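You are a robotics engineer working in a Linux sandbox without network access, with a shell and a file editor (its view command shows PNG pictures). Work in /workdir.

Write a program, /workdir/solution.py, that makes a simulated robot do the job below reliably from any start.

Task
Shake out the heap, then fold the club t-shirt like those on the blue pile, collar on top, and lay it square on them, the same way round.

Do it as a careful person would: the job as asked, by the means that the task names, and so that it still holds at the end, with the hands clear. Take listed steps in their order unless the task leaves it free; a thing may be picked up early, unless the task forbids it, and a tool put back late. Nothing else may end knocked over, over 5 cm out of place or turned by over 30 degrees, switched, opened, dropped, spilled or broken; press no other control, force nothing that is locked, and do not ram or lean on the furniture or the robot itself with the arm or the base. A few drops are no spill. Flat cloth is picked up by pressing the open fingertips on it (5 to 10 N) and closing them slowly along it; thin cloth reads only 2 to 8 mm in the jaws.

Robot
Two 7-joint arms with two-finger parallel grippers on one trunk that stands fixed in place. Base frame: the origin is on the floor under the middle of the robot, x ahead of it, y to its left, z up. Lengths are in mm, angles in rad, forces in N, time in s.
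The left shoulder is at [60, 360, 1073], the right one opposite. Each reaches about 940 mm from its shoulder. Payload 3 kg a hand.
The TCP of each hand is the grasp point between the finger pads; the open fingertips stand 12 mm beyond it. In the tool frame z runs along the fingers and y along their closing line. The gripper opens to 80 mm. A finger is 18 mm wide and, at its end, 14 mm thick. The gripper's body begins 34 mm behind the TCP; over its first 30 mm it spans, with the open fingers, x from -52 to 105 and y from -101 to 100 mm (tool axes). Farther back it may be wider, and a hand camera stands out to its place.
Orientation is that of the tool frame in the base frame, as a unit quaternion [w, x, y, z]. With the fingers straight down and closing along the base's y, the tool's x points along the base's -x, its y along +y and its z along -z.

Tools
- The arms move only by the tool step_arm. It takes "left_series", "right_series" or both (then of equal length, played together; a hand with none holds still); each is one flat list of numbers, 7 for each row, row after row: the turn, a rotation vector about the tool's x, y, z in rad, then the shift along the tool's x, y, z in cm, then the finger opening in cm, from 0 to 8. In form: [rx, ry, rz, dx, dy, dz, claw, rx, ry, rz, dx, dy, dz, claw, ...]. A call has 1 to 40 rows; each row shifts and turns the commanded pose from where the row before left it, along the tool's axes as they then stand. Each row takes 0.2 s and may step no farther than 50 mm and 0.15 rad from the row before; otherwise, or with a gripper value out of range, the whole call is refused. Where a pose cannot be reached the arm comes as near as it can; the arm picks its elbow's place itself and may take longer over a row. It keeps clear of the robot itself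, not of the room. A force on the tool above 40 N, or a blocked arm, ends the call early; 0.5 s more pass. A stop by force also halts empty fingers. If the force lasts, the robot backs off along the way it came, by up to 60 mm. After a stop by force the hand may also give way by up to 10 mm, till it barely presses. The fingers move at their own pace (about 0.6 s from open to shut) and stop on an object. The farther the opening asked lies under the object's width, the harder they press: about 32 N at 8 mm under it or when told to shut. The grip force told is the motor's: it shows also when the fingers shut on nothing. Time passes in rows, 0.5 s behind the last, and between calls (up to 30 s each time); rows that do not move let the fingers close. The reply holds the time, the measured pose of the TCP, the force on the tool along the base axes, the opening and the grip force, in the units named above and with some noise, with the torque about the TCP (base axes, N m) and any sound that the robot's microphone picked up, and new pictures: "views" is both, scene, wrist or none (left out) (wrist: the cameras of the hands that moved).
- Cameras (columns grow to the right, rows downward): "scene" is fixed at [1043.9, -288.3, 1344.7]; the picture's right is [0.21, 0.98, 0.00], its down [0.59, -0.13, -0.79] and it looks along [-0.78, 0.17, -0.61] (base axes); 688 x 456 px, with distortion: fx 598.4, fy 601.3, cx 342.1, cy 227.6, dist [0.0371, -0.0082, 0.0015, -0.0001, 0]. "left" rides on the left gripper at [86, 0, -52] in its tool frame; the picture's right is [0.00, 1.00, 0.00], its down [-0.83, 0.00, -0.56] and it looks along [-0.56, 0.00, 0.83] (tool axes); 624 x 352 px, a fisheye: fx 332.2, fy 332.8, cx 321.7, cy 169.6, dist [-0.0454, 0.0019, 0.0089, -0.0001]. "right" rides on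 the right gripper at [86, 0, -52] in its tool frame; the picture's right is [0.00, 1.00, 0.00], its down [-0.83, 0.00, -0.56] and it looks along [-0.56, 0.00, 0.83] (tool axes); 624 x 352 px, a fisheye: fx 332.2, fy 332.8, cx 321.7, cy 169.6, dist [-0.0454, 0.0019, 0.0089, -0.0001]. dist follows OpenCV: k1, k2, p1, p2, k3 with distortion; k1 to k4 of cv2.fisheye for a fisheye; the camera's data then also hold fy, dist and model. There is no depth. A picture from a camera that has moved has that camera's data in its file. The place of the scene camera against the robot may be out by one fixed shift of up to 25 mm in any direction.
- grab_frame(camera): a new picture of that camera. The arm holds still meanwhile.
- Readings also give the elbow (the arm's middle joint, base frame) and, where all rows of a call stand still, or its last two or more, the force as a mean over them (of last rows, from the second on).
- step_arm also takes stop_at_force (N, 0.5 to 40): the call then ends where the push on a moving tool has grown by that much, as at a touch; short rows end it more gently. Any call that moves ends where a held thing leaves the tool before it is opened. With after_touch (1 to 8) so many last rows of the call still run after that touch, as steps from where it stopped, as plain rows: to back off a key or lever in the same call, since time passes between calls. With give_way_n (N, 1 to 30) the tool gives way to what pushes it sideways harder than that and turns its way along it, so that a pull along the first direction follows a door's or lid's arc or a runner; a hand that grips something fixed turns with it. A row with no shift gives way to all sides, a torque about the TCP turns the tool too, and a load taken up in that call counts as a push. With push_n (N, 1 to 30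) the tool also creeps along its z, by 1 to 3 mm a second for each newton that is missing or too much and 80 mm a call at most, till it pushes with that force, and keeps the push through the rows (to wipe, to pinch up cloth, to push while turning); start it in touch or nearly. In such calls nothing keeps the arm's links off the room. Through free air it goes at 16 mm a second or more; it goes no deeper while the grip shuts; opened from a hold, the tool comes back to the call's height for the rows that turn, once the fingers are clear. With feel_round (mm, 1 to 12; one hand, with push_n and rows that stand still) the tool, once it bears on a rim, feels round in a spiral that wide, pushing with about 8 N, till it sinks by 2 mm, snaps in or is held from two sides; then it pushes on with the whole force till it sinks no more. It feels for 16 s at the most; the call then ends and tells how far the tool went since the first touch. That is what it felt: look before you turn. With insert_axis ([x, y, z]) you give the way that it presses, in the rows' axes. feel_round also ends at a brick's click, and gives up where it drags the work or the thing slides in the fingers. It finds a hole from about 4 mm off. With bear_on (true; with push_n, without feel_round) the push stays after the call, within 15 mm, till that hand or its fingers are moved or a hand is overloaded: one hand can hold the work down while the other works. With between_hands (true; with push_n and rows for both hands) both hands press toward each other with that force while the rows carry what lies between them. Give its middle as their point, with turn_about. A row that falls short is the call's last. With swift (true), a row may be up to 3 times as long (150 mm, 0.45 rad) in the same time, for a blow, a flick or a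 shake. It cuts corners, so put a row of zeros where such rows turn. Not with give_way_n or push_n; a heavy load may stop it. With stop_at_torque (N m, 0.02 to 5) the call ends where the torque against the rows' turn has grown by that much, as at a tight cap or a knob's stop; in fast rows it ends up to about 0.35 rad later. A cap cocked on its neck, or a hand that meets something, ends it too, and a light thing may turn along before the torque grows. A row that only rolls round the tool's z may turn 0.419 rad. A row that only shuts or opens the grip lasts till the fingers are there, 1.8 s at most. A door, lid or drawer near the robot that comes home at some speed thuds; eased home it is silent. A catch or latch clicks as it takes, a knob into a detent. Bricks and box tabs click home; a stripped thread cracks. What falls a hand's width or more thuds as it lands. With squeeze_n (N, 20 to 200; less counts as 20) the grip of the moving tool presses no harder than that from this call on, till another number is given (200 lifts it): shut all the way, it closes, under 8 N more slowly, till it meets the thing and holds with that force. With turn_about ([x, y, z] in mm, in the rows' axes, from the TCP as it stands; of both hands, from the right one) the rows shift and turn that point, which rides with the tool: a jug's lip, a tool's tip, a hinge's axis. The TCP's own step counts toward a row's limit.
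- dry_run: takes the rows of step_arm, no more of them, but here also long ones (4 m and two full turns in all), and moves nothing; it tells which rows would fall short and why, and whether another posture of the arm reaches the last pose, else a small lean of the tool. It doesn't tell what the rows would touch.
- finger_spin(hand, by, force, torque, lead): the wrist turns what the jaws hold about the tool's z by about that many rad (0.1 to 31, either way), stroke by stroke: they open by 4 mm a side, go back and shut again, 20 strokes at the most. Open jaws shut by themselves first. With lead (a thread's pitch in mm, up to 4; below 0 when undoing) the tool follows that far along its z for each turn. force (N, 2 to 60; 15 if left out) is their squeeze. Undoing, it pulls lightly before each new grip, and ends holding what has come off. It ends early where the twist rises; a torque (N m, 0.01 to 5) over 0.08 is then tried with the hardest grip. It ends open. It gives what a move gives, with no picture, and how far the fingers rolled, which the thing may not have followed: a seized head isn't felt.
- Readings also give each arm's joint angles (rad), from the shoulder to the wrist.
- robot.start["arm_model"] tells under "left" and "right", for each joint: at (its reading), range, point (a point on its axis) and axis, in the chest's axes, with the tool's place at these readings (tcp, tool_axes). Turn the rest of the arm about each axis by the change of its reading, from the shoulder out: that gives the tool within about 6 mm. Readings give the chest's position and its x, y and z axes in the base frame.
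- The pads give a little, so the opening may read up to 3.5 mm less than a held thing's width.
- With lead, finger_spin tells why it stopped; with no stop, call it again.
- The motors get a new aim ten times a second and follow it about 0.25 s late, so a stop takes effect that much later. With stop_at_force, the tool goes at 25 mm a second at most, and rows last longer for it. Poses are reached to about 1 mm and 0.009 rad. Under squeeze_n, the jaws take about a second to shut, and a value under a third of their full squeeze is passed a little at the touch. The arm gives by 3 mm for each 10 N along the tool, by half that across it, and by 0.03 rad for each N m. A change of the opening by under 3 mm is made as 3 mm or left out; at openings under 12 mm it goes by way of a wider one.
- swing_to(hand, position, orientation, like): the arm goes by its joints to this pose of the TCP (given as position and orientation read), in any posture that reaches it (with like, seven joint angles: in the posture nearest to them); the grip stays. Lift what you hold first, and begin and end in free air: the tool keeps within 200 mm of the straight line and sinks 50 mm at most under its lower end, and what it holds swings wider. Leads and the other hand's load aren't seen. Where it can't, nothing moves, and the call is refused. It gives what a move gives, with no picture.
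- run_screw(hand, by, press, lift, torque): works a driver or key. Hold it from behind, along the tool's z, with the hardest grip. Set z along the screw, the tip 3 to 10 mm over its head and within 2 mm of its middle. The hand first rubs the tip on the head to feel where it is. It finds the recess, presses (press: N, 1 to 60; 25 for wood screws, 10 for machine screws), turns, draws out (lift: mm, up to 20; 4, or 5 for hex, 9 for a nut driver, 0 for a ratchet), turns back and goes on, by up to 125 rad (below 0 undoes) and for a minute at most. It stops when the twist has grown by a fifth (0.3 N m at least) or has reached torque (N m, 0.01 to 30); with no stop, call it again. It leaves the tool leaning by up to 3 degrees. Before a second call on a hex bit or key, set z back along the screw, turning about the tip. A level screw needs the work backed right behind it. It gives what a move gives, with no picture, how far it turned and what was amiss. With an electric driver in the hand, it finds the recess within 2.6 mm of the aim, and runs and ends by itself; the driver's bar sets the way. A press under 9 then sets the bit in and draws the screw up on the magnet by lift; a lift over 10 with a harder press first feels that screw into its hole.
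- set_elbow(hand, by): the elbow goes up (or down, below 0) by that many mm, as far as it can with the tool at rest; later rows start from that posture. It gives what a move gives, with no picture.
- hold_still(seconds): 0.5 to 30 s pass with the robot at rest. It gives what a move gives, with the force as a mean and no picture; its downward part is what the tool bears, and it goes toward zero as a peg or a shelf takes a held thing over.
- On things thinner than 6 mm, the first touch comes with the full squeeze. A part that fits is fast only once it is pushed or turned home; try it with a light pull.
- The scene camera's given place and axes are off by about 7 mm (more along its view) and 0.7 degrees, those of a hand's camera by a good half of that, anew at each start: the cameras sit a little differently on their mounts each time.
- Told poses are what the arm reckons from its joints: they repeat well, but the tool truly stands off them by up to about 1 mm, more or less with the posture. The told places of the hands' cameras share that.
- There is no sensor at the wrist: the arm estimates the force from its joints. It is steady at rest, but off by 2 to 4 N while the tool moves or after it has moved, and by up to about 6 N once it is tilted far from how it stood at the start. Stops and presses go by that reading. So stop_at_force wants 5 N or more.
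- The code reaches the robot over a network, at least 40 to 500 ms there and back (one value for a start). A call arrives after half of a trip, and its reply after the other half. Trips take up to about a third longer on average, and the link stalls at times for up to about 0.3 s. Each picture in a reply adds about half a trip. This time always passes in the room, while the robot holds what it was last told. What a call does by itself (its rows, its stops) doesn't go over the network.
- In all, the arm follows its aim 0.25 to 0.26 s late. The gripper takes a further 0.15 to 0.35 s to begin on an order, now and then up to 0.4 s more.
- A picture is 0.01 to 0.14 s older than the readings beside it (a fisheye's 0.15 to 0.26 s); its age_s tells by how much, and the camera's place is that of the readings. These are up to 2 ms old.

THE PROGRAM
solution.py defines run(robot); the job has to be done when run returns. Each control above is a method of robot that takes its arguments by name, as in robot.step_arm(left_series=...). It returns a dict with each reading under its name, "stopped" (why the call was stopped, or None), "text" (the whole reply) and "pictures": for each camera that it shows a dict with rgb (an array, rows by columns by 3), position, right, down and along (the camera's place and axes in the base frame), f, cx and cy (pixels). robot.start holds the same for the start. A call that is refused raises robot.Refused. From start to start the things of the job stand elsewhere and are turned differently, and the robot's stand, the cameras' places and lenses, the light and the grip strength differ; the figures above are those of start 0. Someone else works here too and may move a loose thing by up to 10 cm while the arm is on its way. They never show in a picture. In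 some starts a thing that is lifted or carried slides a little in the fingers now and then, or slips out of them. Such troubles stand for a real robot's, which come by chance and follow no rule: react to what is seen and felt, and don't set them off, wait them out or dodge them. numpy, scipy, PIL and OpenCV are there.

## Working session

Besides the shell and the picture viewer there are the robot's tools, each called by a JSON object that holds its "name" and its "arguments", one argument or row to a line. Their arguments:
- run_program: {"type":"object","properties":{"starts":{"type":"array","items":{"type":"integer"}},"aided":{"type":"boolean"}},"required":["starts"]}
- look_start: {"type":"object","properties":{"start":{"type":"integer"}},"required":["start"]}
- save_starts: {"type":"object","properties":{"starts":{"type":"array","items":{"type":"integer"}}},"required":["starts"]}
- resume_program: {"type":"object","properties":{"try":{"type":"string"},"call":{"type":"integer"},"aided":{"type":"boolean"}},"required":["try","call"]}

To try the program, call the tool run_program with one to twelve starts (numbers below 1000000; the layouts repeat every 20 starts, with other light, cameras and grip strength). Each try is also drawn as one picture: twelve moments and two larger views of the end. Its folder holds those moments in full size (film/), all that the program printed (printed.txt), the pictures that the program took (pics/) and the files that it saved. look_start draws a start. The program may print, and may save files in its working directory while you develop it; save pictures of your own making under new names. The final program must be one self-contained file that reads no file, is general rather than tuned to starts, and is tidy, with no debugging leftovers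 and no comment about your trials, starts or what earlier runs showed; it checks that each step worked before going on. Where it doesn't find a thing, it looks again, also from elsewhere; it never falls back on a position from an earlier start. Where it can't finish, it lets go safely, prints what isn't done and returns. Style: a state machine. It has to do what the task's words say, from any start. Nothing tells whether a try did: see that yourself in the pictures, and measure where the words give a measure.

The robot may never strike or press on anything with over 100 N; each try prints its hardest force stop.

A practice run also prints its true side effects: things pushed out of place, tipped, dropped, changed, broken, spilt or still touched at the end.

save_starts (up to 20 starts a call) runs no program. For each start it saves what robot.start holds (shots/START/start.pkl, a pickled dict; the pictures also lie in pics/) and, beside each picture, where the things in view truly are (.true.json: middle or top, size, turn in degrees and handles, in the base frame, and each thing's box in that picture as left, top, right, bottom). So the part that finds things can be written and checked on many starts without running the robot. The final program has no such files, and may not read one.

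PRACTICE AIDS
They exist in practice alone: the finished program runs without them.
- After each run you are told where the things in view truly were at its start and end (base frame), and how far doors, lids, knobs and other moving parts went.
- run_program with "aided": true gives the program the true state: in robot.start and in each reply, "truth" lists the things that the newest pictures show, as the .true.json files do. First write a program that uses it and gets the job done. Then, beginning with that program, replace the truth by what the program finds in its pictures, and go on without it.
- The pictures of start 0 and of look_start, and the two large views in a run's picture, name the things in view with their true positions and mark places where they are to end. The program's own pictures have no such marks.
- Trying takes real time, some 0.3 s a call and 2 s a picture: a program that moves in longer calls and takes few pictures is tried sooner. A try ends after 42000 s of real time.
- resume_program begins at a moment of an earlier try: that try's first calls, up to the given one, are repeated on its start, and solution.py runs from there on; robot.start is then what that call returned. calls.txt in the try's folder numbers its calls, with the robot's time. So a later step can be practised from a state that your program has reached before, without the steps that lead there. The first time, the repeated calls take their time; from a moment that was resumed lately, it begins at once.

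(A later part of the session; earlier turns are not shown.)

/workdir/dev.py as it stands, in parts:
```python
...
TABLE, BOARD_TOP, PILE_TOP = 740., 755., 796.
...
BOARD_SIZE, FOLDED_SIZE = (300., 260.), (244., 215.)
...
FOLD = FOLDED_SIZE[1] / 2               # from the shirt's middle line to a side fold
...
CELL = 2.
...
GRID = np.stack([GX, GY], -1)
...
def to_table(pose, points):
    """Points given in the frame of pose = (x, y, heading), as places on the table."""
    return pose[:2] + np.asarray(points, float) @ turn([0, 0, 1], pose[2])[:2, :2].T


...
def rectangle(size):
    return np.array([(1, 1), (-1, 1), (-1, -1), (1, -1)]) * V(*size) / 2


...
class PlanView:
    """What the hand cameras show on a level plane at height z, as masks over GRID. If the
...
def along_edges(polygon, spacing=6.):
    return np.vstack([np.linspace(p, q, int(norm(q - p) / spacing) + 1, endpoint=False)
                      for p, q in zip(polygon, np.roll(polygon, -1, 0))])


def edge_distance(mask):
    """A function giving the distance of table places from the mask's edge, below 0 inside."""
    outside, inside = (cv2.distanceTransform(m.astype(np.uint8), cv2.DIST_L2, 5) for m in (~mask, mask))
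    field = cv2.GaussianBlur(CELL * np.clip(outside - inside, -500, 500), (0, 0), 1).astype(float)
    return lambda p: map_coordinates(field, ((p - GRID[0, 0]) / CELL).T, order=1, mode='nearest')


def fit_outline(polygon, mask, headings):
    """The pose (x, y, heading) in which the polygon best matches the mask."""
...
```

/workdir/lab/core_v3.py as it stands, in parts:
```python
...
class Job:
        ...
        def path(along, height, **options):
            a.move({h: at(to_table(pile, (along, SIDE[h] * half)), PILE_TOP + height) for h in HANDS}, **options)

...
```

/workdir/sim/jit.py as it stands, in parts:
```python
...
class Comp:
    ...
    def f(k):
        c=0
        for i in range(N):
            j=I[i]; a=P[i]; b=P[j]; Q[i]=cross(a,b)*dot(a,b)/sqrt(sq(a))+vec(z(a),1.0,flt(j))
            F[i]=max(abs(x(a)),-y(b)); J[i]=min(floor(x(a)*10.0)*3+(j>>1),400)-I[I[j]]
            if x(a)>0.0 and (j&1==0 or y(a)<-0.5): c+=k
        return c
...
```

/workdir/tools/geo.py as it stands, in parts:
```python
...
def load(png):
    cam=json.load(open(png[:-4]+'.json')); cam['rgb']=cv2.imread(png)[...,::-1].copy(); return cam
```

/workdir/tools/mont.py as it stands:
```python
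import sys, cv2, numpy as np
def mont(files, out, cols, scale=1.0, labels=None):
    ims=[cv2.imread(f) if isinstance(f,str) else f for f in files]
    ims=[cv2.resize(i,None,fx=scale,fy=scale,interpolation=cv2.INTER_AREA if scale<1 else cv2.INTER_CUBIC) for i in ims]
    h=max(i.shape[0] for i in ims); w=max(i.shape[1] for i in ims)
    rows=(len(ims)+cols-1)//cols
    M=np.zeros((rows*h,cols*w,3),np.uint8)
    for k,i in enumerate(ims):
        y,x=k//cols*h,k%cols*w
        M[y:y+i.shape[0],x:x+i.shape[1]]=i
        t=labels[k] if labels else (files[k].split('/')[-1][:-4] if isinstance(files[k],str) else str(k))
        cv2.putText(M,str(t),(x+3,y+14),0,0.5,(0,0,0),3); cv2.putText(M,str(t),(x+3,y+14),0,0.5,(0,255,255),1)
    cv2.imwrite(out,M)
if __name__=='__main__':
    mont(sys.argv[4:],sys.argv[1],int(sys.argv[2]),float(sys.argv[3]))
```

View /workdir/view/a.png

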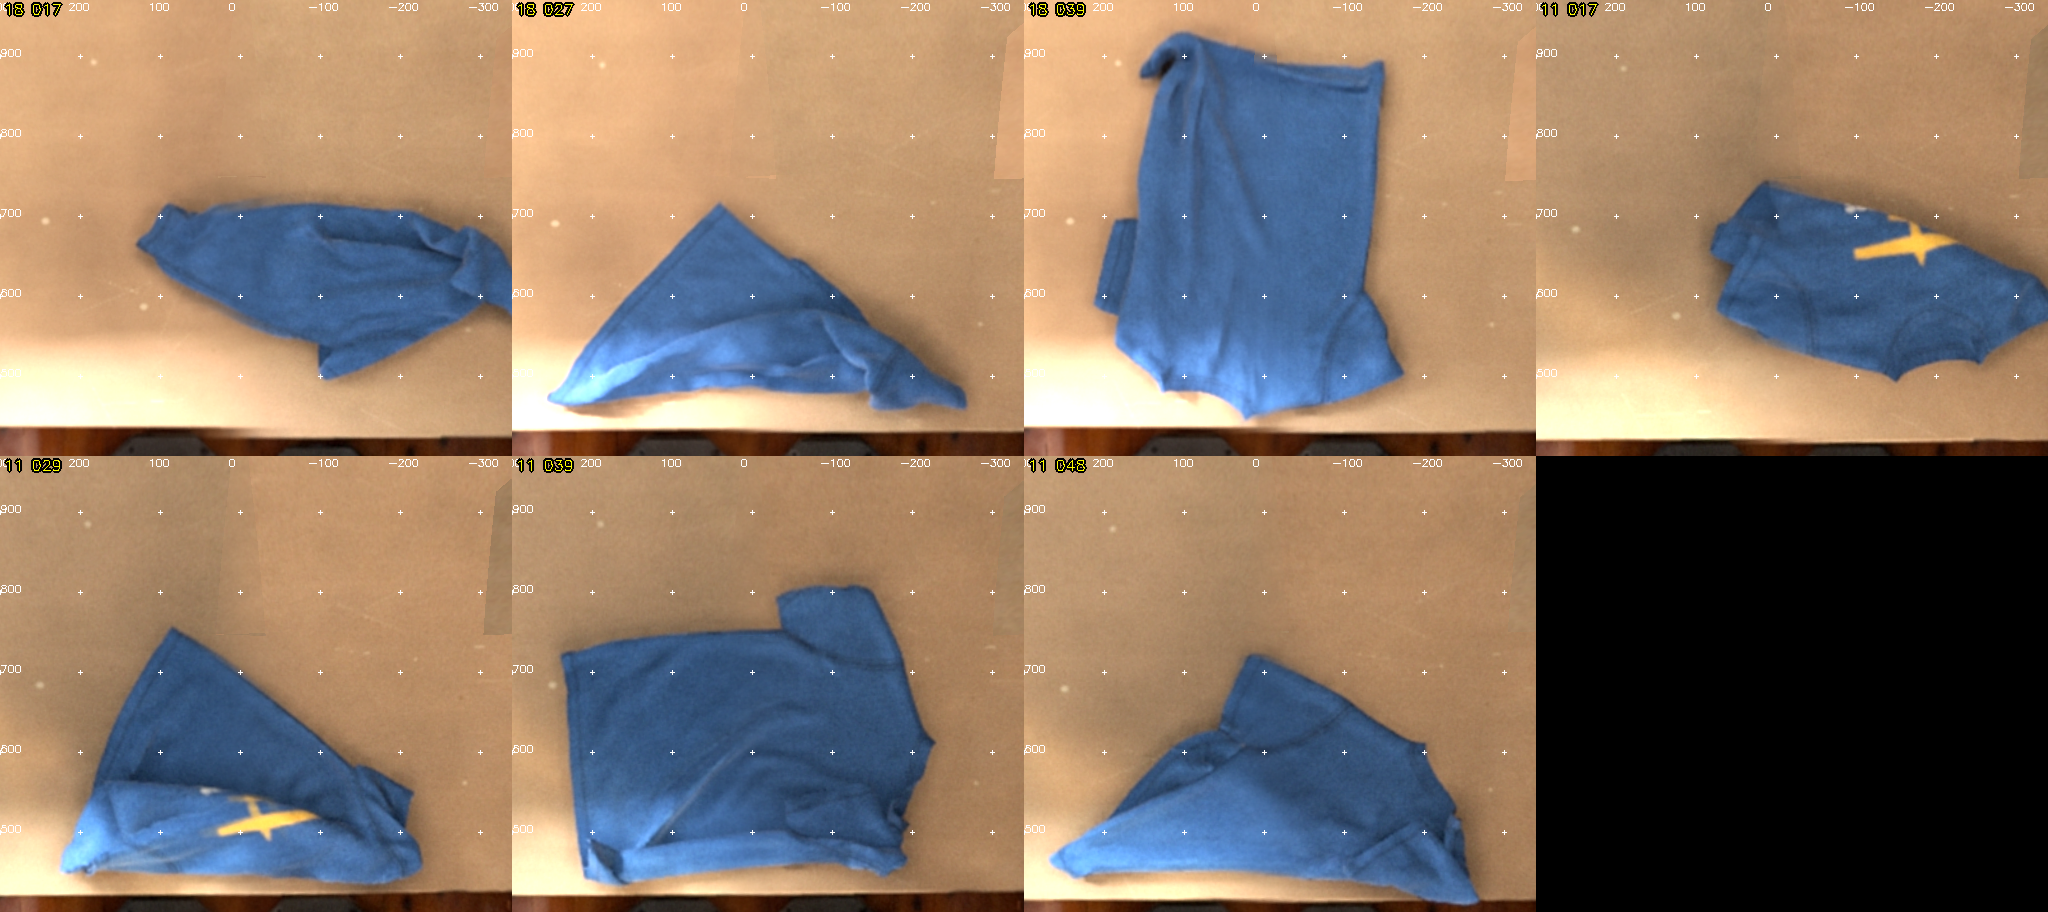

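```bash
cd /workdir; python3 - <<'EOF'
import sys; sys.path.insert(0,'tools')
from mont import mont; import cv2,numpy as np
F=['runs/006_start18/pics/'+n+'.png' for n in('029_left','030_left','029_right','030_right','033_scene','023_scene')]+['runs/006_start11/pics/'+n+'.png' for n in('030_left','032_left','041_left','042_left','035_scene','045_scene')]
mont([np.clip(cv2.imread(f)*1.35,0,255).astype(np.uint8) for f in F],'view/a.png',3,1,[f[11:-4] for f in F])
EOF
cat sim/cloth.py
```

```text
import numpy as np, cv2
from scipy.spatial import Delaunay
from jit import Arena
ORG=np.array([600.,0,740])
# half pattern (x across, y from the hem up), mm
PAT=dict(hem=(180,0),pit=(180,282),cuff=(209,250),tip=(268,350),sh=(152,422),neck=(54,465),fd=55,bd=18)
def pattern(h,P=PAT):
    def line(a,b,first=False):
        a,b=np.array(a,float),np.array(b,float); n=max(1,round(np.linalg.norm(b-a)/h)); return [a+(b-a)*k/n for k in range(0 if first else 1,n+1)]
    side=line(P['hem'],P['pit'],True)+line(P['pit'],P['cuff']); cuff=line(P['cuff'],P['tip'])[:-1]; top=line(P['tip'],P['sh'],True)+line(P['sh'],P['neck'])
    m=lambda L:[p*[-1,1] for p in L[::-1]]
    UV=[];PAN=[];TRI=[];TP=[];seam={}
    for pan,depth in((1,P['fd']),(-1,P['bd'])):
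        t=np.linspace(0,np.pi,400); c=np.c_[P['neck'][0]*np.cos(t),P['neck'][1]-depth*np.sin(t)]; s=np.r_[0,np.cumsum(np.linalg.norm(np.diff(c,axis=0),axis=1))]
        n=round(s[-1]/h); neck=[c[np.searchsorted(s,s[-1]*k/n)] for k in range(1,n)]
        hem=line((-P['hem'][0],0),P['hem'])[:-1]
        parts=[(side,1),(cuff,0),(top,1),(neck,0),(m(top),1),(m(cuff),0),(m(side),1),(hem,0)]
        B=np.array([p for L,_ in parts for p in L]); S=[f for L,f in parts for _ in L]; poly=B.astype(np.float32)
        G=np.array([((i+.5*(j%2))*h,j*h*.866) for j in range(60) for i in range(-40,41)])
        G=G[[cv2.pointPolygonTest(poly,(float(a),float(b)),True)>.55*h for a,b in G]]
        Q=np.r_[B,G]
        for it in range(12):
            T=Delaunay(Q).simplices; T=T[[cv2.pointPolygonTest(poly,tuple(map(float,Q[t].mean(0))),True)>.1*h for t in T]]
            if it<11:
                acc=np.zeros_like(Q); cnt=np.zeros(len(Q))
                for a,b in((0,1),(1,2),(2,0),(1,0),(2,1),(0,2)): np.add.at(acc,T[:,a],Q[T[:,b]]); np.add.at(cnt,T[:,a],1)
                Q[len(B):]=(acc/np.maximum(cnt,1)[:,None])[len(B):]
        ids=[]
        for k,p in enumerate(Q):
            key=tuple(np.round(p,2)) if k<len(B) and S[k] else None
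            if key in seam: ids.append(seam[key]); continue
            if key: seam[key]=len(UV)
            ids.append(len(UV)); UV.append(p); PAN.append(0 if key else pan)
        T=np.array(ids)[T]; TRI+=list(T if pan>0 else T[:,::-1]); TP+=[pan]*len(T)
    UV,PAN,TRI,TP=map(np.array,(UV,PAN,TRI,TP)); keep=(PAN[TRI]!=0).any(1)|(TP>0)
    return UV,PAN,TRI[keep],TP[keep]
def integrate():
    for i in range(NV):
        p=X[i]; XP[i]=p
        if W[i]>0.0: X[i]=p+(V[i]*DAMP+F[i]*DT)*DT
        else: X[i]=p+KV[i]
def bend():
    for i in range(NV): F[i]=vec(0.0,0.0,-9810.0)
    for h in range(NH):
        k=h*4; i1=H[k]; i2=H[k+1]; i3=H[k+2]; i4=H[k+3]
        x3=X[i3]; x4=X[i4]; e=x4-x3; a3=X[i1]-x3; a4=a3-e; b3=X[i2]-x3; b4=b3-e
        n1=cross(a3,a4); n2=cross(b4,b3); q1=1.0/max(sq(n1),NMIN); q2=1.0/max(sq(n2),NMIN); l=sqrt(sq(e)+1.0); s=sqrt(q1*q2)
        th=sqrt(max(2.0-2.0*dot(n1,n2)/sqrt((sq(n1)+0.01)*(sq(n2)+0.01)),0.0))
        sn=dot(cross(n1,n2),e)*s/l
        if th<0.3: th=sn
        elif sn<0.0: th=-th
        n1=n1*q1; n2=n2*q2; u1=n1*l; u2=n2*l; u3=(dot(a4,e)*n1+dot(b4,e)*n2)/l; u4=-(u1+u2+u3)
        rate=dot(u1,V[i1])+dot(u2,V[i2])+dot(u3,V[i3])+dot(u4,V[i4])
        f=HK[h]*th-BDAMP*rate/(sq(u1)+sq(u2)+sq(u3)+sq(u4)+0.001)
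        F[i1]+=f*u1; F[i2]+=f*u2; F[i3]+=f*u3; F[i4]+=f*u4
        if AIR>0.0:
            n1=n1/sqrt(sq(n1)+1e-12); f=dot(n1,V[i1]); F[i1]-=n1*f*abs(f)*AIR; f=dot(n1,V[i2]); F[i2]-=n1*f*abs(f)*AIR
def stretch():
    for k in range(NE):
        i=E[k+k]; j=E[k+k+1]; a=X[i]; b=X[j]; d=b-a; l=sqrt(sq(d)+1e-6); c=l-EL[k]; wi=W[i]; wj=W[j]
        c=max(c,0.0)+min(c,0.0)*COMP+dot(d,d-XP[j]+XP[i])/l*EDAMP
        d=d*(c/(l*(wi+wj+1e-6))); X[i]=a+d*wi; X[j]=b-d*wj
def prims(mode):
    if mode==0:
        for t in range(NT): k=t*3; C[t]=(X[T[k]]+X[T[k+1]]+X[T[k+2]])*0.33333
    else:
        for t in range(NE): C[t]=(X[E[t+t]]+X[E[t+t+1]])*0.5
def broad(mode,n):
    lo=X[0]; hi=lo
    for i in range(NV): lo=min(lo,X[i]); hi=max(hi,X[i])
    r=RT
    if mode==1: r=RE
    inv=1.0/r; lo=lo-r*1.01; p=(hi-lo)*inv; nx=floor(x(p))+2; ny=floor(y(p))+2; nc=nx*ny*(floor(z(p))+2); r=r*r
    if nc>990000 or nc<1: return -1
    for c in range(nc+2): CS[c]=0
    for t in range(n):
        p=(C[t]-lo)*inv; c=(floor(z(p))*ny+floor(y(p)))*nx+floor(x(p)); CI[t]=c; CS[c+2]+=1
    for c in range(nc): CS[c+2]+=CS[c+1]
    for t in range(n):
        c=CI[t]; k=CS[c+1]; CS[c+1]=k+1; SI[k]=t; SP[k]=C[t]
    m=0; cnt=NV
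    if mode==1: cnt=n
    for i in range(cnt):
        q=X[i]; first=0; a=i
        if mode==1: q=SP[i]; first=i+1; a=SI[i]
        p=(q-lo)*inv; c0=(floor(z(p))*ny+floor(y(p)))*nx+floor(x(p))
        for dz in range(-1,2):
            for dy in range(-1,2):
                c=c0+(dz*ny+dy)*nx
                for k in range(max(CS[c-1],first),CS[c+2]):
                    if sq(SP[k]-q)<r: PL[m]=a*16384+SI[k]; m+=1
        if m>1900000: break
    return m
def narrow(mode,wide,n,m):
    """wide=1: PL -> candidates; wide=0: candidates -> contacts (appended from m)"""
    tt=TGEO; stamp=IP[0]
    if wide==1: tt=TBROAD
    for k in range(n):
        if wide==1: key=PL[k]
        else: key=CL[k+mode*400000]
        a=key>>14; b=key&16383
        if mode==0:
            i0=a; b=b*3; i1=T[b]; i2=T[b+1]; i3=T[b+2]
            if i0==i1 or i0==i2 or i0==i3: continue
            o=X[i1]; e1=X[i2]-o; e2=X[i3]-o; d=X[i0]-o
        else:
            i0=E[a+a]; i1=E[a+a+1]; i2=E[b+b]; i3=E[b+b+1]
            if i0==i2 or i0==i3 or i1==i2 or i1==i3: continue
            o=X[i0]; e1=o-X[i1]; d=X[i2]; e2=X[i3]-d; d=o-d
        nn=cross(e1,e2); q=sq(nn)
        if q<PARAL: continue
        g=nn/q; s=dot(cross(d,e2),g); t=dot(cross(e1,d),g)
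        if mode==0: out=max(max(-s,-t),s+t-1.0)
        else: out=max(abs(s-0.5),abs(t-0.5))-0.5
        if out>0.6: continue
        if mode==0: w0=1.0; w1=s+t-1.0; w2=-s; w3=-t
        else: w0=1.0-s; w1=s; w2=t-1.0; w3=-t
        nn=nn/sqrt(q); dist=dot(nn,d); rv=(V[i0]*w0+V[i1]*w1+V[i2]*w2+V[i3]*w3)*tt
        if wide==1:
            if out<0.2+sqrt(sq(rv))*INVH and abs(dist)<THICK+2.0+abs(dot(rv,nn))*1.2 and m<399000: CL[m+mode*400000]=key; m+=1
        elif out<0.06 and abs(dist)<THICK+0.8+abs(dot(rv,nn))*1.2 and m<99000:
            sg=1
            if dist<0.0: sg=0
            if mode==1 and a>b: key=b*16384+a
            key=key*2+mode; hs=(((key*40503)>>7)+key*7&524287)*2
            if HT[hs]==key and HT[hs+1]>>1>=stamp-2 and abs(dist)<THICK: sg=HT[hs+1]&1
            HT[hs]=key; HT[hs+1]=stamp*2+sg
            if sg==0: nn=-nn
            q=w0*w0*W[i0]+w1*w1*W[i1]+w2*w2*W[i2]+w3*w3*W[i3]
            if q>0.1:
                b=m*4; KI[b]=i0; KI[b+1]=i1; KI[b+2]=i2; KI[b+3]=i3; KW[m]=vec(w0,w1,w2,w3); KN[m]=nn; KQ[m]=1.0/q; m+=1
    return m
def contacts(n):
    for m in range(n):
        b=m*4; i0=KI[b]; i1=KI[b+1]; i2=KI[b+2]; i3=KI[b+3]; ww=KW[m]; w0=x(ww); w1=y(ww); w2=z(ww); w3=w(ww); nn=KN[m]
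        p0=X[i0]; p1=X[i1]; p2=X[i2]; p3=X[i3]; d=(p1-p0)*w1+(p2-p0)*w2+(p3-p0)*w3; c=THICK-dot(d,nn)
        if c>0.0:
            d=(p0-XP[i0])*w0+(p1-XP[i1])*w1+(p2-XP[i2])*w2+(p3-XP[i3])*w3; vn=dot(d,nn); d=d-nn*vn
            c=min(c,max(-vn,0.0)+min(c*0.15,0.1))
            d=(nn*c-d*min(1.0,MUC*c/sqrt(sq(d)+1e-12)))*KQ[m]
            X[i0]=p0+d*w0*W[i0]; X[i1]=p1+d*w1*W[i1]; X[i2]=p2+d*w2*W[i2]; X[i3]=p3+d*w3*W[i3]
def boxes(n):
    for b in range(n):
        k=b*8; c=BX[k]+BX[k+5]; BX[k]=c; ax=BX[k+1]; ay=BX[k+2]; az=BX[k+3]; hf=BX[k+4]; mv=BX[k+5]; mu=x(BX[k+6]); rr=sq(hf)
        for i in range(NV):
            p=X[i]; d=p-c
            if sq(d)>rr: continue
            l=vec(dot(d,ax),dot(d,ay),dot(d,az)); q=hf-abs(l)
            if z(q)<=0.0 or x(q)<=0.0 or y(q)<=0.0 or W[i]==0.0: continue
            pen=z(q); nn=az; s=z(l)
            if x(q)<pen: pen=x(q); nn=ax; s=x(l)
            if y(q)<pen: pen=y(q); nn=ay; s=y(l)
            if s<0.0: nn=-nn
            d=p-XP[i]-mv; vn=dot(d,nn); d=d-nn*vn; pen=min(pen,max(-vn,0.0)+0.1)
            X[i]=p+nn*pen-d*min(1.0,mu*pen/sqrt(sq(d)+1e-12))
def finish():
    for i in range(NV): V[i]=max(min((X[i]-XP[i])*IDT,4000.0),-4000.0)
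def raster(n,wd,ht):
    for t in range(n):
        k=t*3; a=RP[RT3[k]]; b=RP[RT3[k+1]]; c=RP[RT3[k+2]]; lo=min(min(a,b),c); hi=max(max(a,b),c)
        if z(lo)<5.0 or x(lo)<-3000.0: continue
        e1=b-a; e2=c-a; det=x(e1)*y(e2)-y(e1)*x(e2)
        if abs(det)<1e-5: continue
        det=1.0/det
        for j in range(max(floor(y(lo))+1,0),min(floor(y(hi))+1,ht)):
            for i in range(max(floor(x(lo))+1,0),min(floor(x(hi))+1,wd)):
                dx=i-x(a); dy=j-y(a); s=(dx*y(e2)-dy*x(e2))*det; u=(x(e1)*dy-y(e1)*dx)*det
                if s>=0.0 and u>=0.0 and s+u<=1.0:
                    d=z(a+e1*s+e2*u); k=j*wd+i
                    if d<z(ZB[k]): ZB[k]=vec(s,u,d,flt(t))
class Cloth:
    def __init__(s,h=17.,c=16.,seam=0.3,thick=2.2,mu=0.5,dt=1e-3,damp=1.0,air=0.0,comp=0.15,pat=PAT,ee=True):
        s.UV,s.PAN,s.T,s.TP=UV,PAN,T,TP=pattern(h,pat); s.pat=pat; s.dt=dt; s.ee=ee; s.thick=thick; nv=len(UV); A=s.A=Arena(); ed={}
        for t,p in zip(T,TP):
            for k in range(3): ed.setdefault((min(t[k],t[k-1]),max(t[k],t[k-1])),[]).append((t[k-1],t[k],t[k-2],p))
        E=np.array(list(ed)); E=E[np.random.default_rng(0).permutation(len(E))]; s.E=E; H=[];HK=[]
        area=lambda a,b,c:abs((UV[b]-UV[a])[0]*(UV[c]-UV[a])[1]-(UV[b]-UV[a])[1]*(UV[c]-UV[a])[0])/2
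        av=sum(area(*t) for t in T)/nv
        for L in ed.values():
            if len(L)==2:
                (a,b,w1,p1),(_,_,w2,p2)=L; H.append((w1,w2,a,b)); HK.append(9810*c**3/av*np.sum((UV[a]-UV[b])**2)/(area(a,b,w1)+area(a,b,w2))*(1 if p1==p2 else seam))
        o=np.random.default_rng(0).permutation(len(H)); H=np.array(H)[o]; HK=np.array(HK)[o]
        for n in 'X XP V F KV'.split(): A.new(n,'v',nv)
        A.new('W','f',np.ones(nv)); A.new('H','i',H); A.new('HK','f',HK); A.new('E','i',E); s.EL=np.linalg.norm(UV[E[:,0]]-UV[E[:,1]],axis=1); A.new('EL','f',s.EL); A.new('T','i',T)
        for n,k,m in [('C','v',16384),('SP','v',16384),('CI','i',16384),('SI','i',16384),('CS','i',1000000),('PL','i',2000000),('CL','i',800000),('HT','i',1048576),('IP','i',8),('KI','i',400000),('KW','v',100000),('KN','v',100000),('KQ','f',100000),('BX','v',256),('RP','v',60000),('RT3','i',300000),('ZB','v',1400000)]: A.new(n,k,m)
        A.K.update(NV=nv,NH=len(H),NE=len(E),NT=len(T),DT=dt,IDT=1/dt,DAMP=1-damp*dt,NMIN=(h*h*.4)**2,BDAMP=40.0,AIR=float(air),COMP=comp,EDAMP=0.05,RT=h*.62+4,RE=h*1.1,TGEO=4*dt,TBROAD=12*dt,PARAL=(h*h*.12)**2,INVH=1/h,THICK=thick,MUC=mu)
        for f in(integrate,bend,stretch,prims,broad,narrow,contacts,boxes,finish,raster): setattr(s,f.__name__,A.compile(f))
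        s.nb=0; s.key={k+sg:int(np.argmin(np.linalg.norm(UV-np.array(pat[k])*[m,1],axis=1))) for k in('hem','pit','cuff','tip','sh','neck') for sg,m in(('+',1),('-',-1))}
    @property
    def X(s): return s.A.X[:,:3]+ORG
    def set(s,X): s.A.X[:,:3]=X-ORG; s.A.V[:]=0; s.A.HT[:]=0
    def flat(s,centre,heading,face_up,z=742.5):
        """heading: direction hem -> collar, degrees"""
        a=np.radians(heading); u=np.array([np.cos(a),np.sin(a),0]); r=np.array([u[1],-u[0],0]); f=1 if face_up else -1
        s.set(np.r_[centre[:2],z]+np.outer(s.UV[:,0]*f,r)+np.outer(s.UV[:,1]-s.pat['neck'][1]/2,u)+np.outer(s.PAN*f*1.2,[0,0,1]))
    def set_boxes(s,B):
        """(centre at the block's start, axes (columns), half, shift in the block, mu)"""
        s.nb=len(B)
        for b,(c,R,hf,mv,mu) in enumerate(B):
            k=s.A.BX[8*b:8*b+8]; k[0,:3]=c-ORG; k[1:4,:3]=R.T; k[4,:3]=hf; k[5,:3]=np.asarray(mv)/12; k[6,0]=mu
    def block(s):
        """twelve steps"""
        s.prims(0); m=s.broad(0,len(s.T)); assert m>=0,'cloth blew up'; nt=s.narrow(0,1,m,0); ne=0
        if s.ee: s.prims(1); ne=s.narrow(1,1,s.broad(1,len(s.E)),0)
        for g in range(3):
            s.A.IP[0]+=1; n=s.narrow(1,0,ne,s.narrow(0,0,nt,0))
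            for k in range(4):
                s.bend()
                s.integrate(); s.stretch(); s.stretch(); s.contacts(n); s.boxes(s.nb); s.finish()
        s.stat=(nt,ne,n)
TABLE=(np.array([815.,105,690]),np.eye(3),np.array([386.,626,51.1]),np.zeros(3),0.5)
FLOOR=(np.array([600.,0,-100]),np.eye(3),np.array([1500.,1500,101]),np.zeros(3),0.5)
def quick(c,view,size=400,scale=.5,centre=None):
    X=c.X; m=X.mean(0) if centre is None else centre; R={'top':[[0,-1,0],[-1,0,0],[0,0,-1]],'x':[[0,-1,0],[0,0,-1],[1,0,0]],'y':[[-1,0,0],[0,0,-1],[0,-1,0]]}[view]
    P=(X-m)@np.array(R,float).T; A=c.A; A.RP[:len(P),:3]=P*[scale,scale,1]+[size/2,size/2,3000]; A.RT3[:c.T.size]=c.T.ravel(); Z=A.ZB[:size*size]; Z[:]=[0,0,1e9,-1]; c.raster(len(c.T),size,size)
    t=Z[:,3].astype(int); n=np.cross(P[c.T[:,1]]-P[c.T[:,0]],P[c.T[:,2]]-P[c.T[:,0]]); n/=np.linalg.norm(n,axis=1)[:,None]+1e-9
    col=np.where((c.TP>0)[:,None],[230,150,70],[150,190,90]); col=np.where((n[:,2]>0)[:,None],col*[.4,.4,2.5],col); sh=.35+.65*abs(n@[.3,.3,.9])
    return np.where((t>=0)[:,None],np.clip(col*sh[:,None],0,255)[t],235).astype(np.uint8).reshape(size,size,3)
if __name__=='__main__':
    import time,sys; sys.path.insert(0,'../tools'); from mont import mont
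    ims=[]
    for cb in (12.,20.):
        c=Cloth(c=cb); print(len(c.UV),len(c.E),len(c.T)); c.flat(np.array([700,0]),0,True); c.set_boxes([TABLE]); A=c.A
        for i in range(20): c.block()
        ims.append(quick(c,'top')); g=np.linalg.norm(c.UV-[45,440],axis=1)<14; A.W[g]=0; t=time.time()
        for i in range(350):
            A.KV[g,:3]=[0,0,.3*(i<180)]; c.block()
        print('lift',(time.time()-t)/4.2,c.stat,'hang',np.ptp(c.X[:,2]),abs(A.V).max()); ims+=[quick(c,'x'),quick(c,'y')]; t=time.time()
        for i in range(250):
            A.KV[g,:3]=[0,0,-.2]; c.block()
        A.W[:]=1
        for i in range(100): c.block()
        print('heap',(time.time()-t)/4.2,c.stat,c.X[:,2].max()-740,abs(A.V).max()); ims+=[quick(c,'top'),quick(c,'x')]
    mont(ims,'../view/a.png',5)
```

View /workdir/view/a.png

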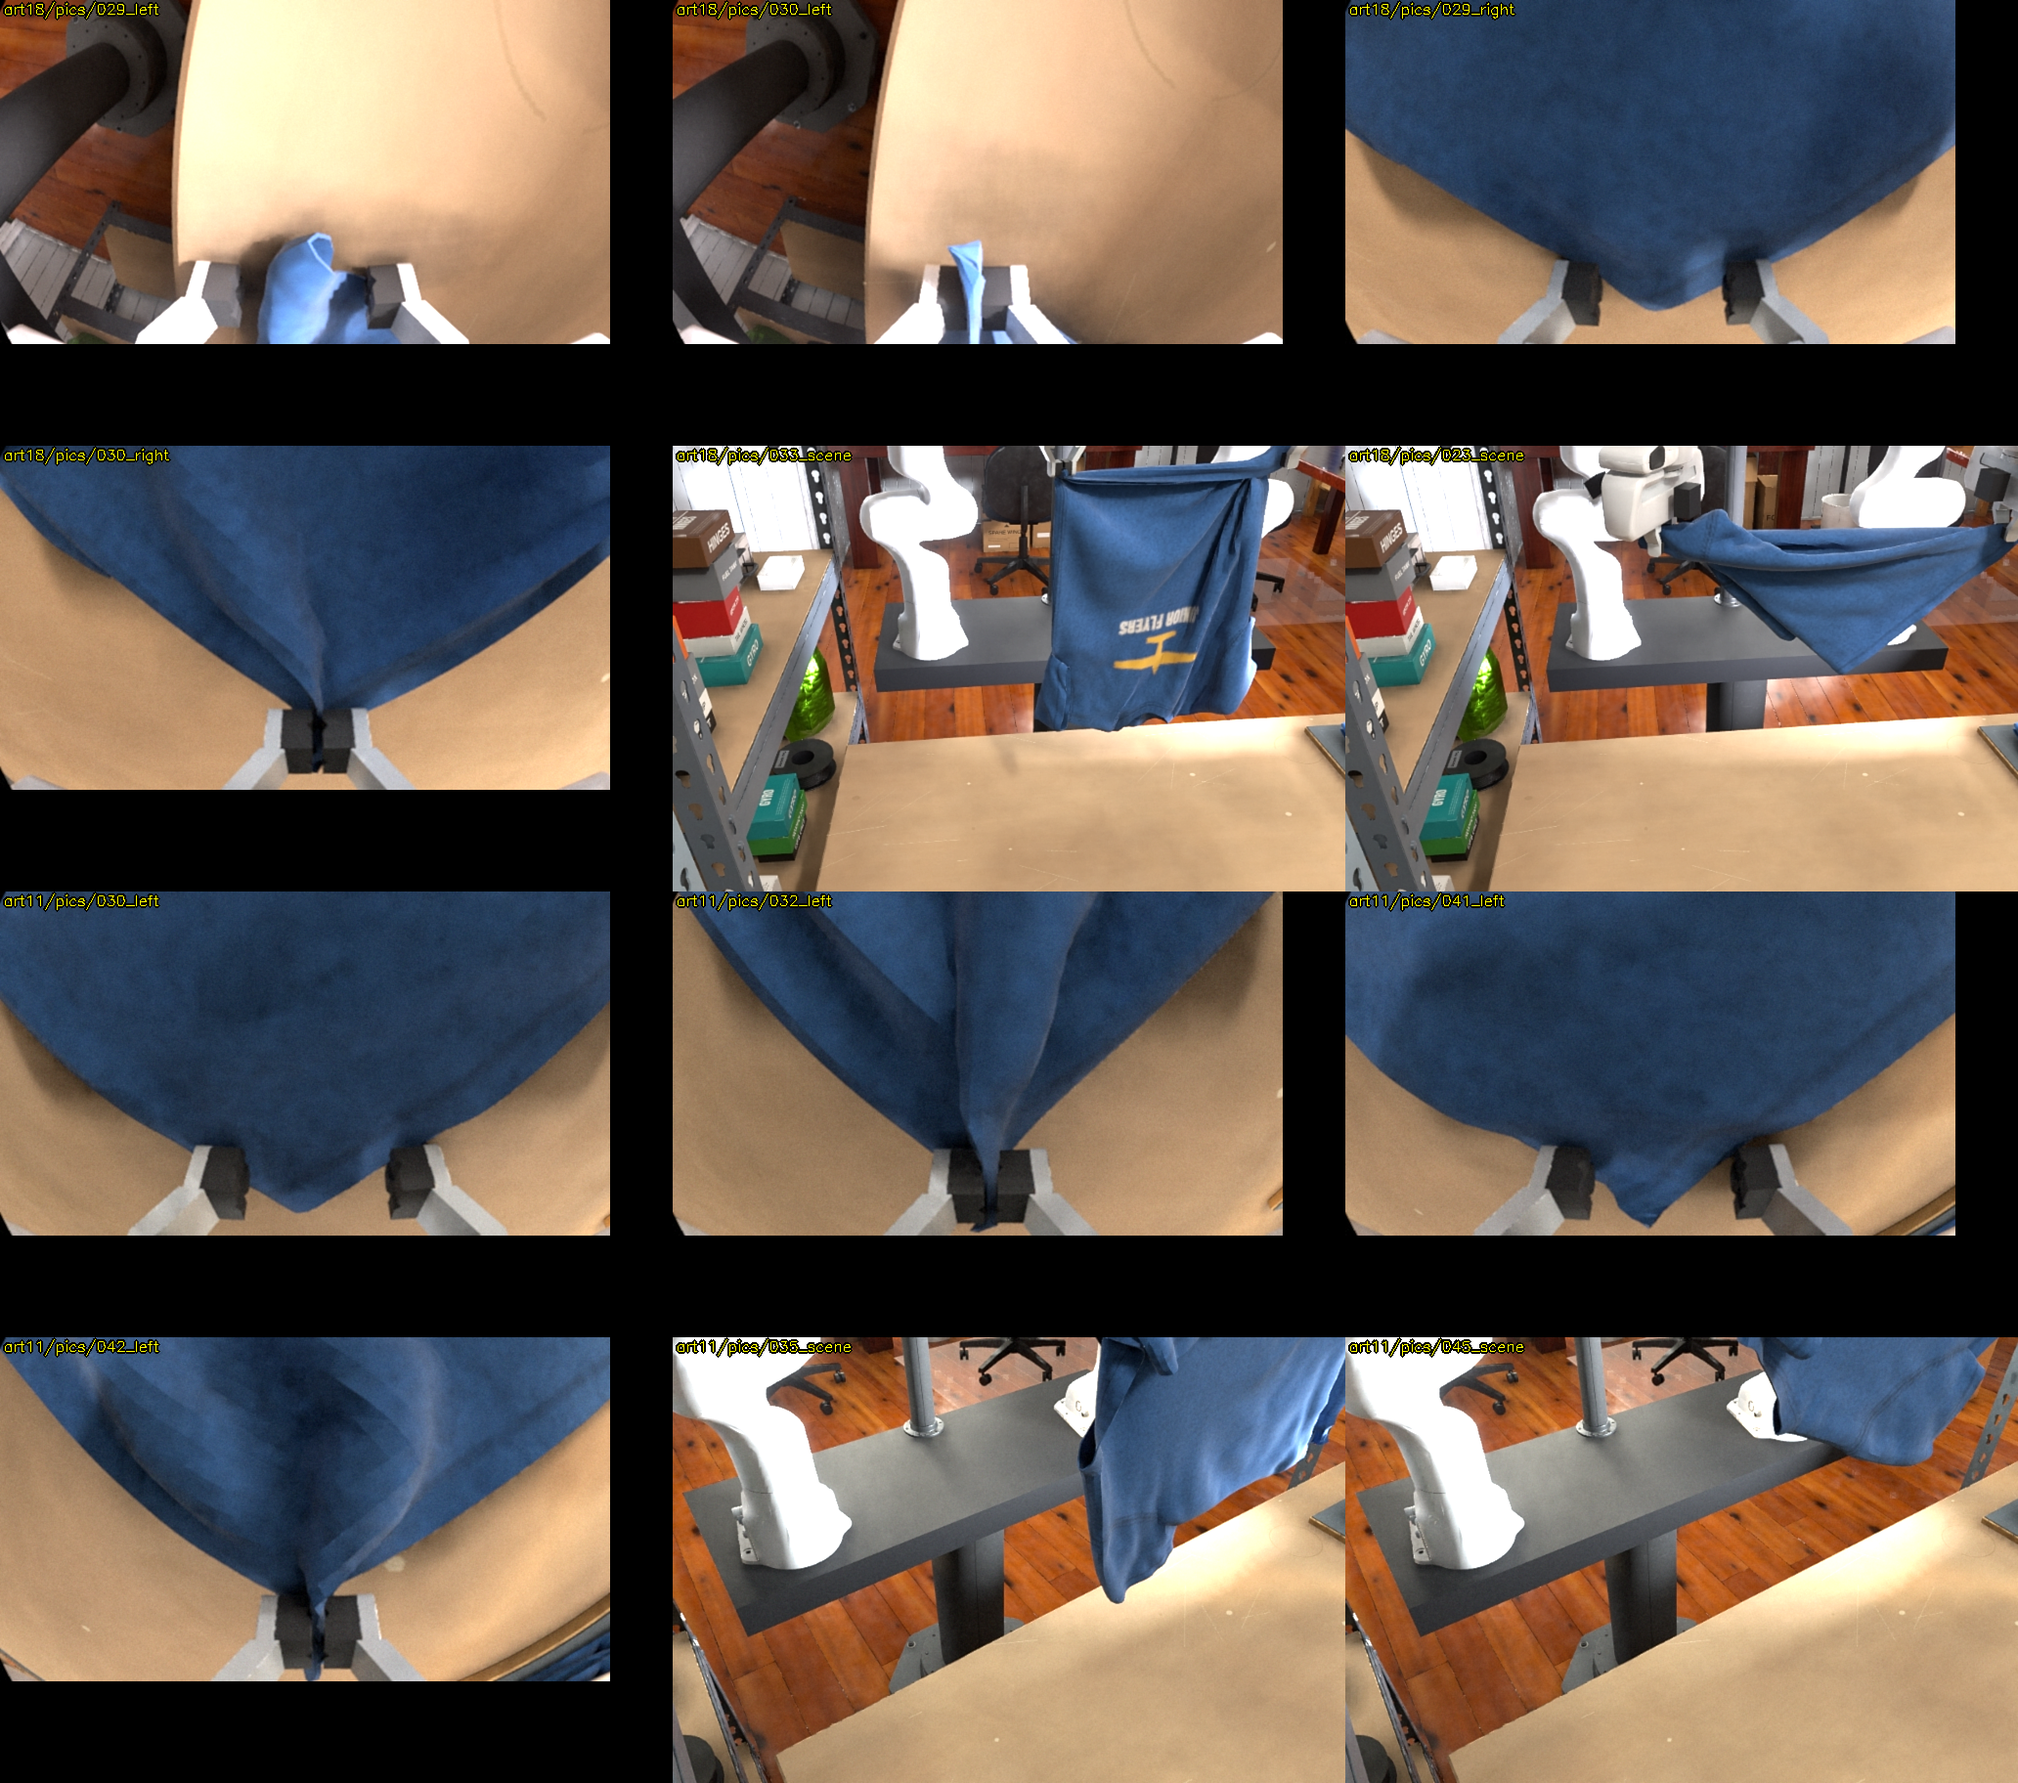

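```bash
cd /workdir
cat > /tmp/t.py <<'EOF'
import sys; sys.path.insert(0,'tools'); sys.path.insert(0,'.')
from geo import load; from mont import mont; from core import *
ims=[]
for f in ['runs/009_start18/pics/%s_left.png'%n for n in('001','003','008')]+['runs/009_start11/pics/%s_left.png'%n for n in('001','004','019')]:
    v=PlanView([load(f)],BOARD_TOP); b=fit_outline(rectangle(BOARD_SIZE),v.covered,range(-90,90,10)); e=to_table(b,along_edges(rectangle(BOARD_SIZE)))
    print(np.round(b),np.mean(np.abs(edge_distance(v.covered)(e))<7))
    im=(np.dstack([v.covered,v.blue,v.yellow])*200+v.seen[...,None]*40).astype(np.uint8)
    for p in e: cv2.circle(im,tuple(int(k) for k in ((p-GRID[0,0])/CELL)[::-1]),1,(255,255,255))
    ims.append(im[::-1,::-1].copy())
mont(ims,'view/a.png',3,.9)
EOF
python3 /tmp/t.py
```

```text
[646. 222.  13.] 0.5
[645. 224.  12.] 0.5
[645. 221.  12.] 0.6947368421052632
[642. 213.  -9.] 0.9842105263157894
[651. 459.   7.] 0.9315789473684211
[649. 474.   4.] 0.9578947368421052
```

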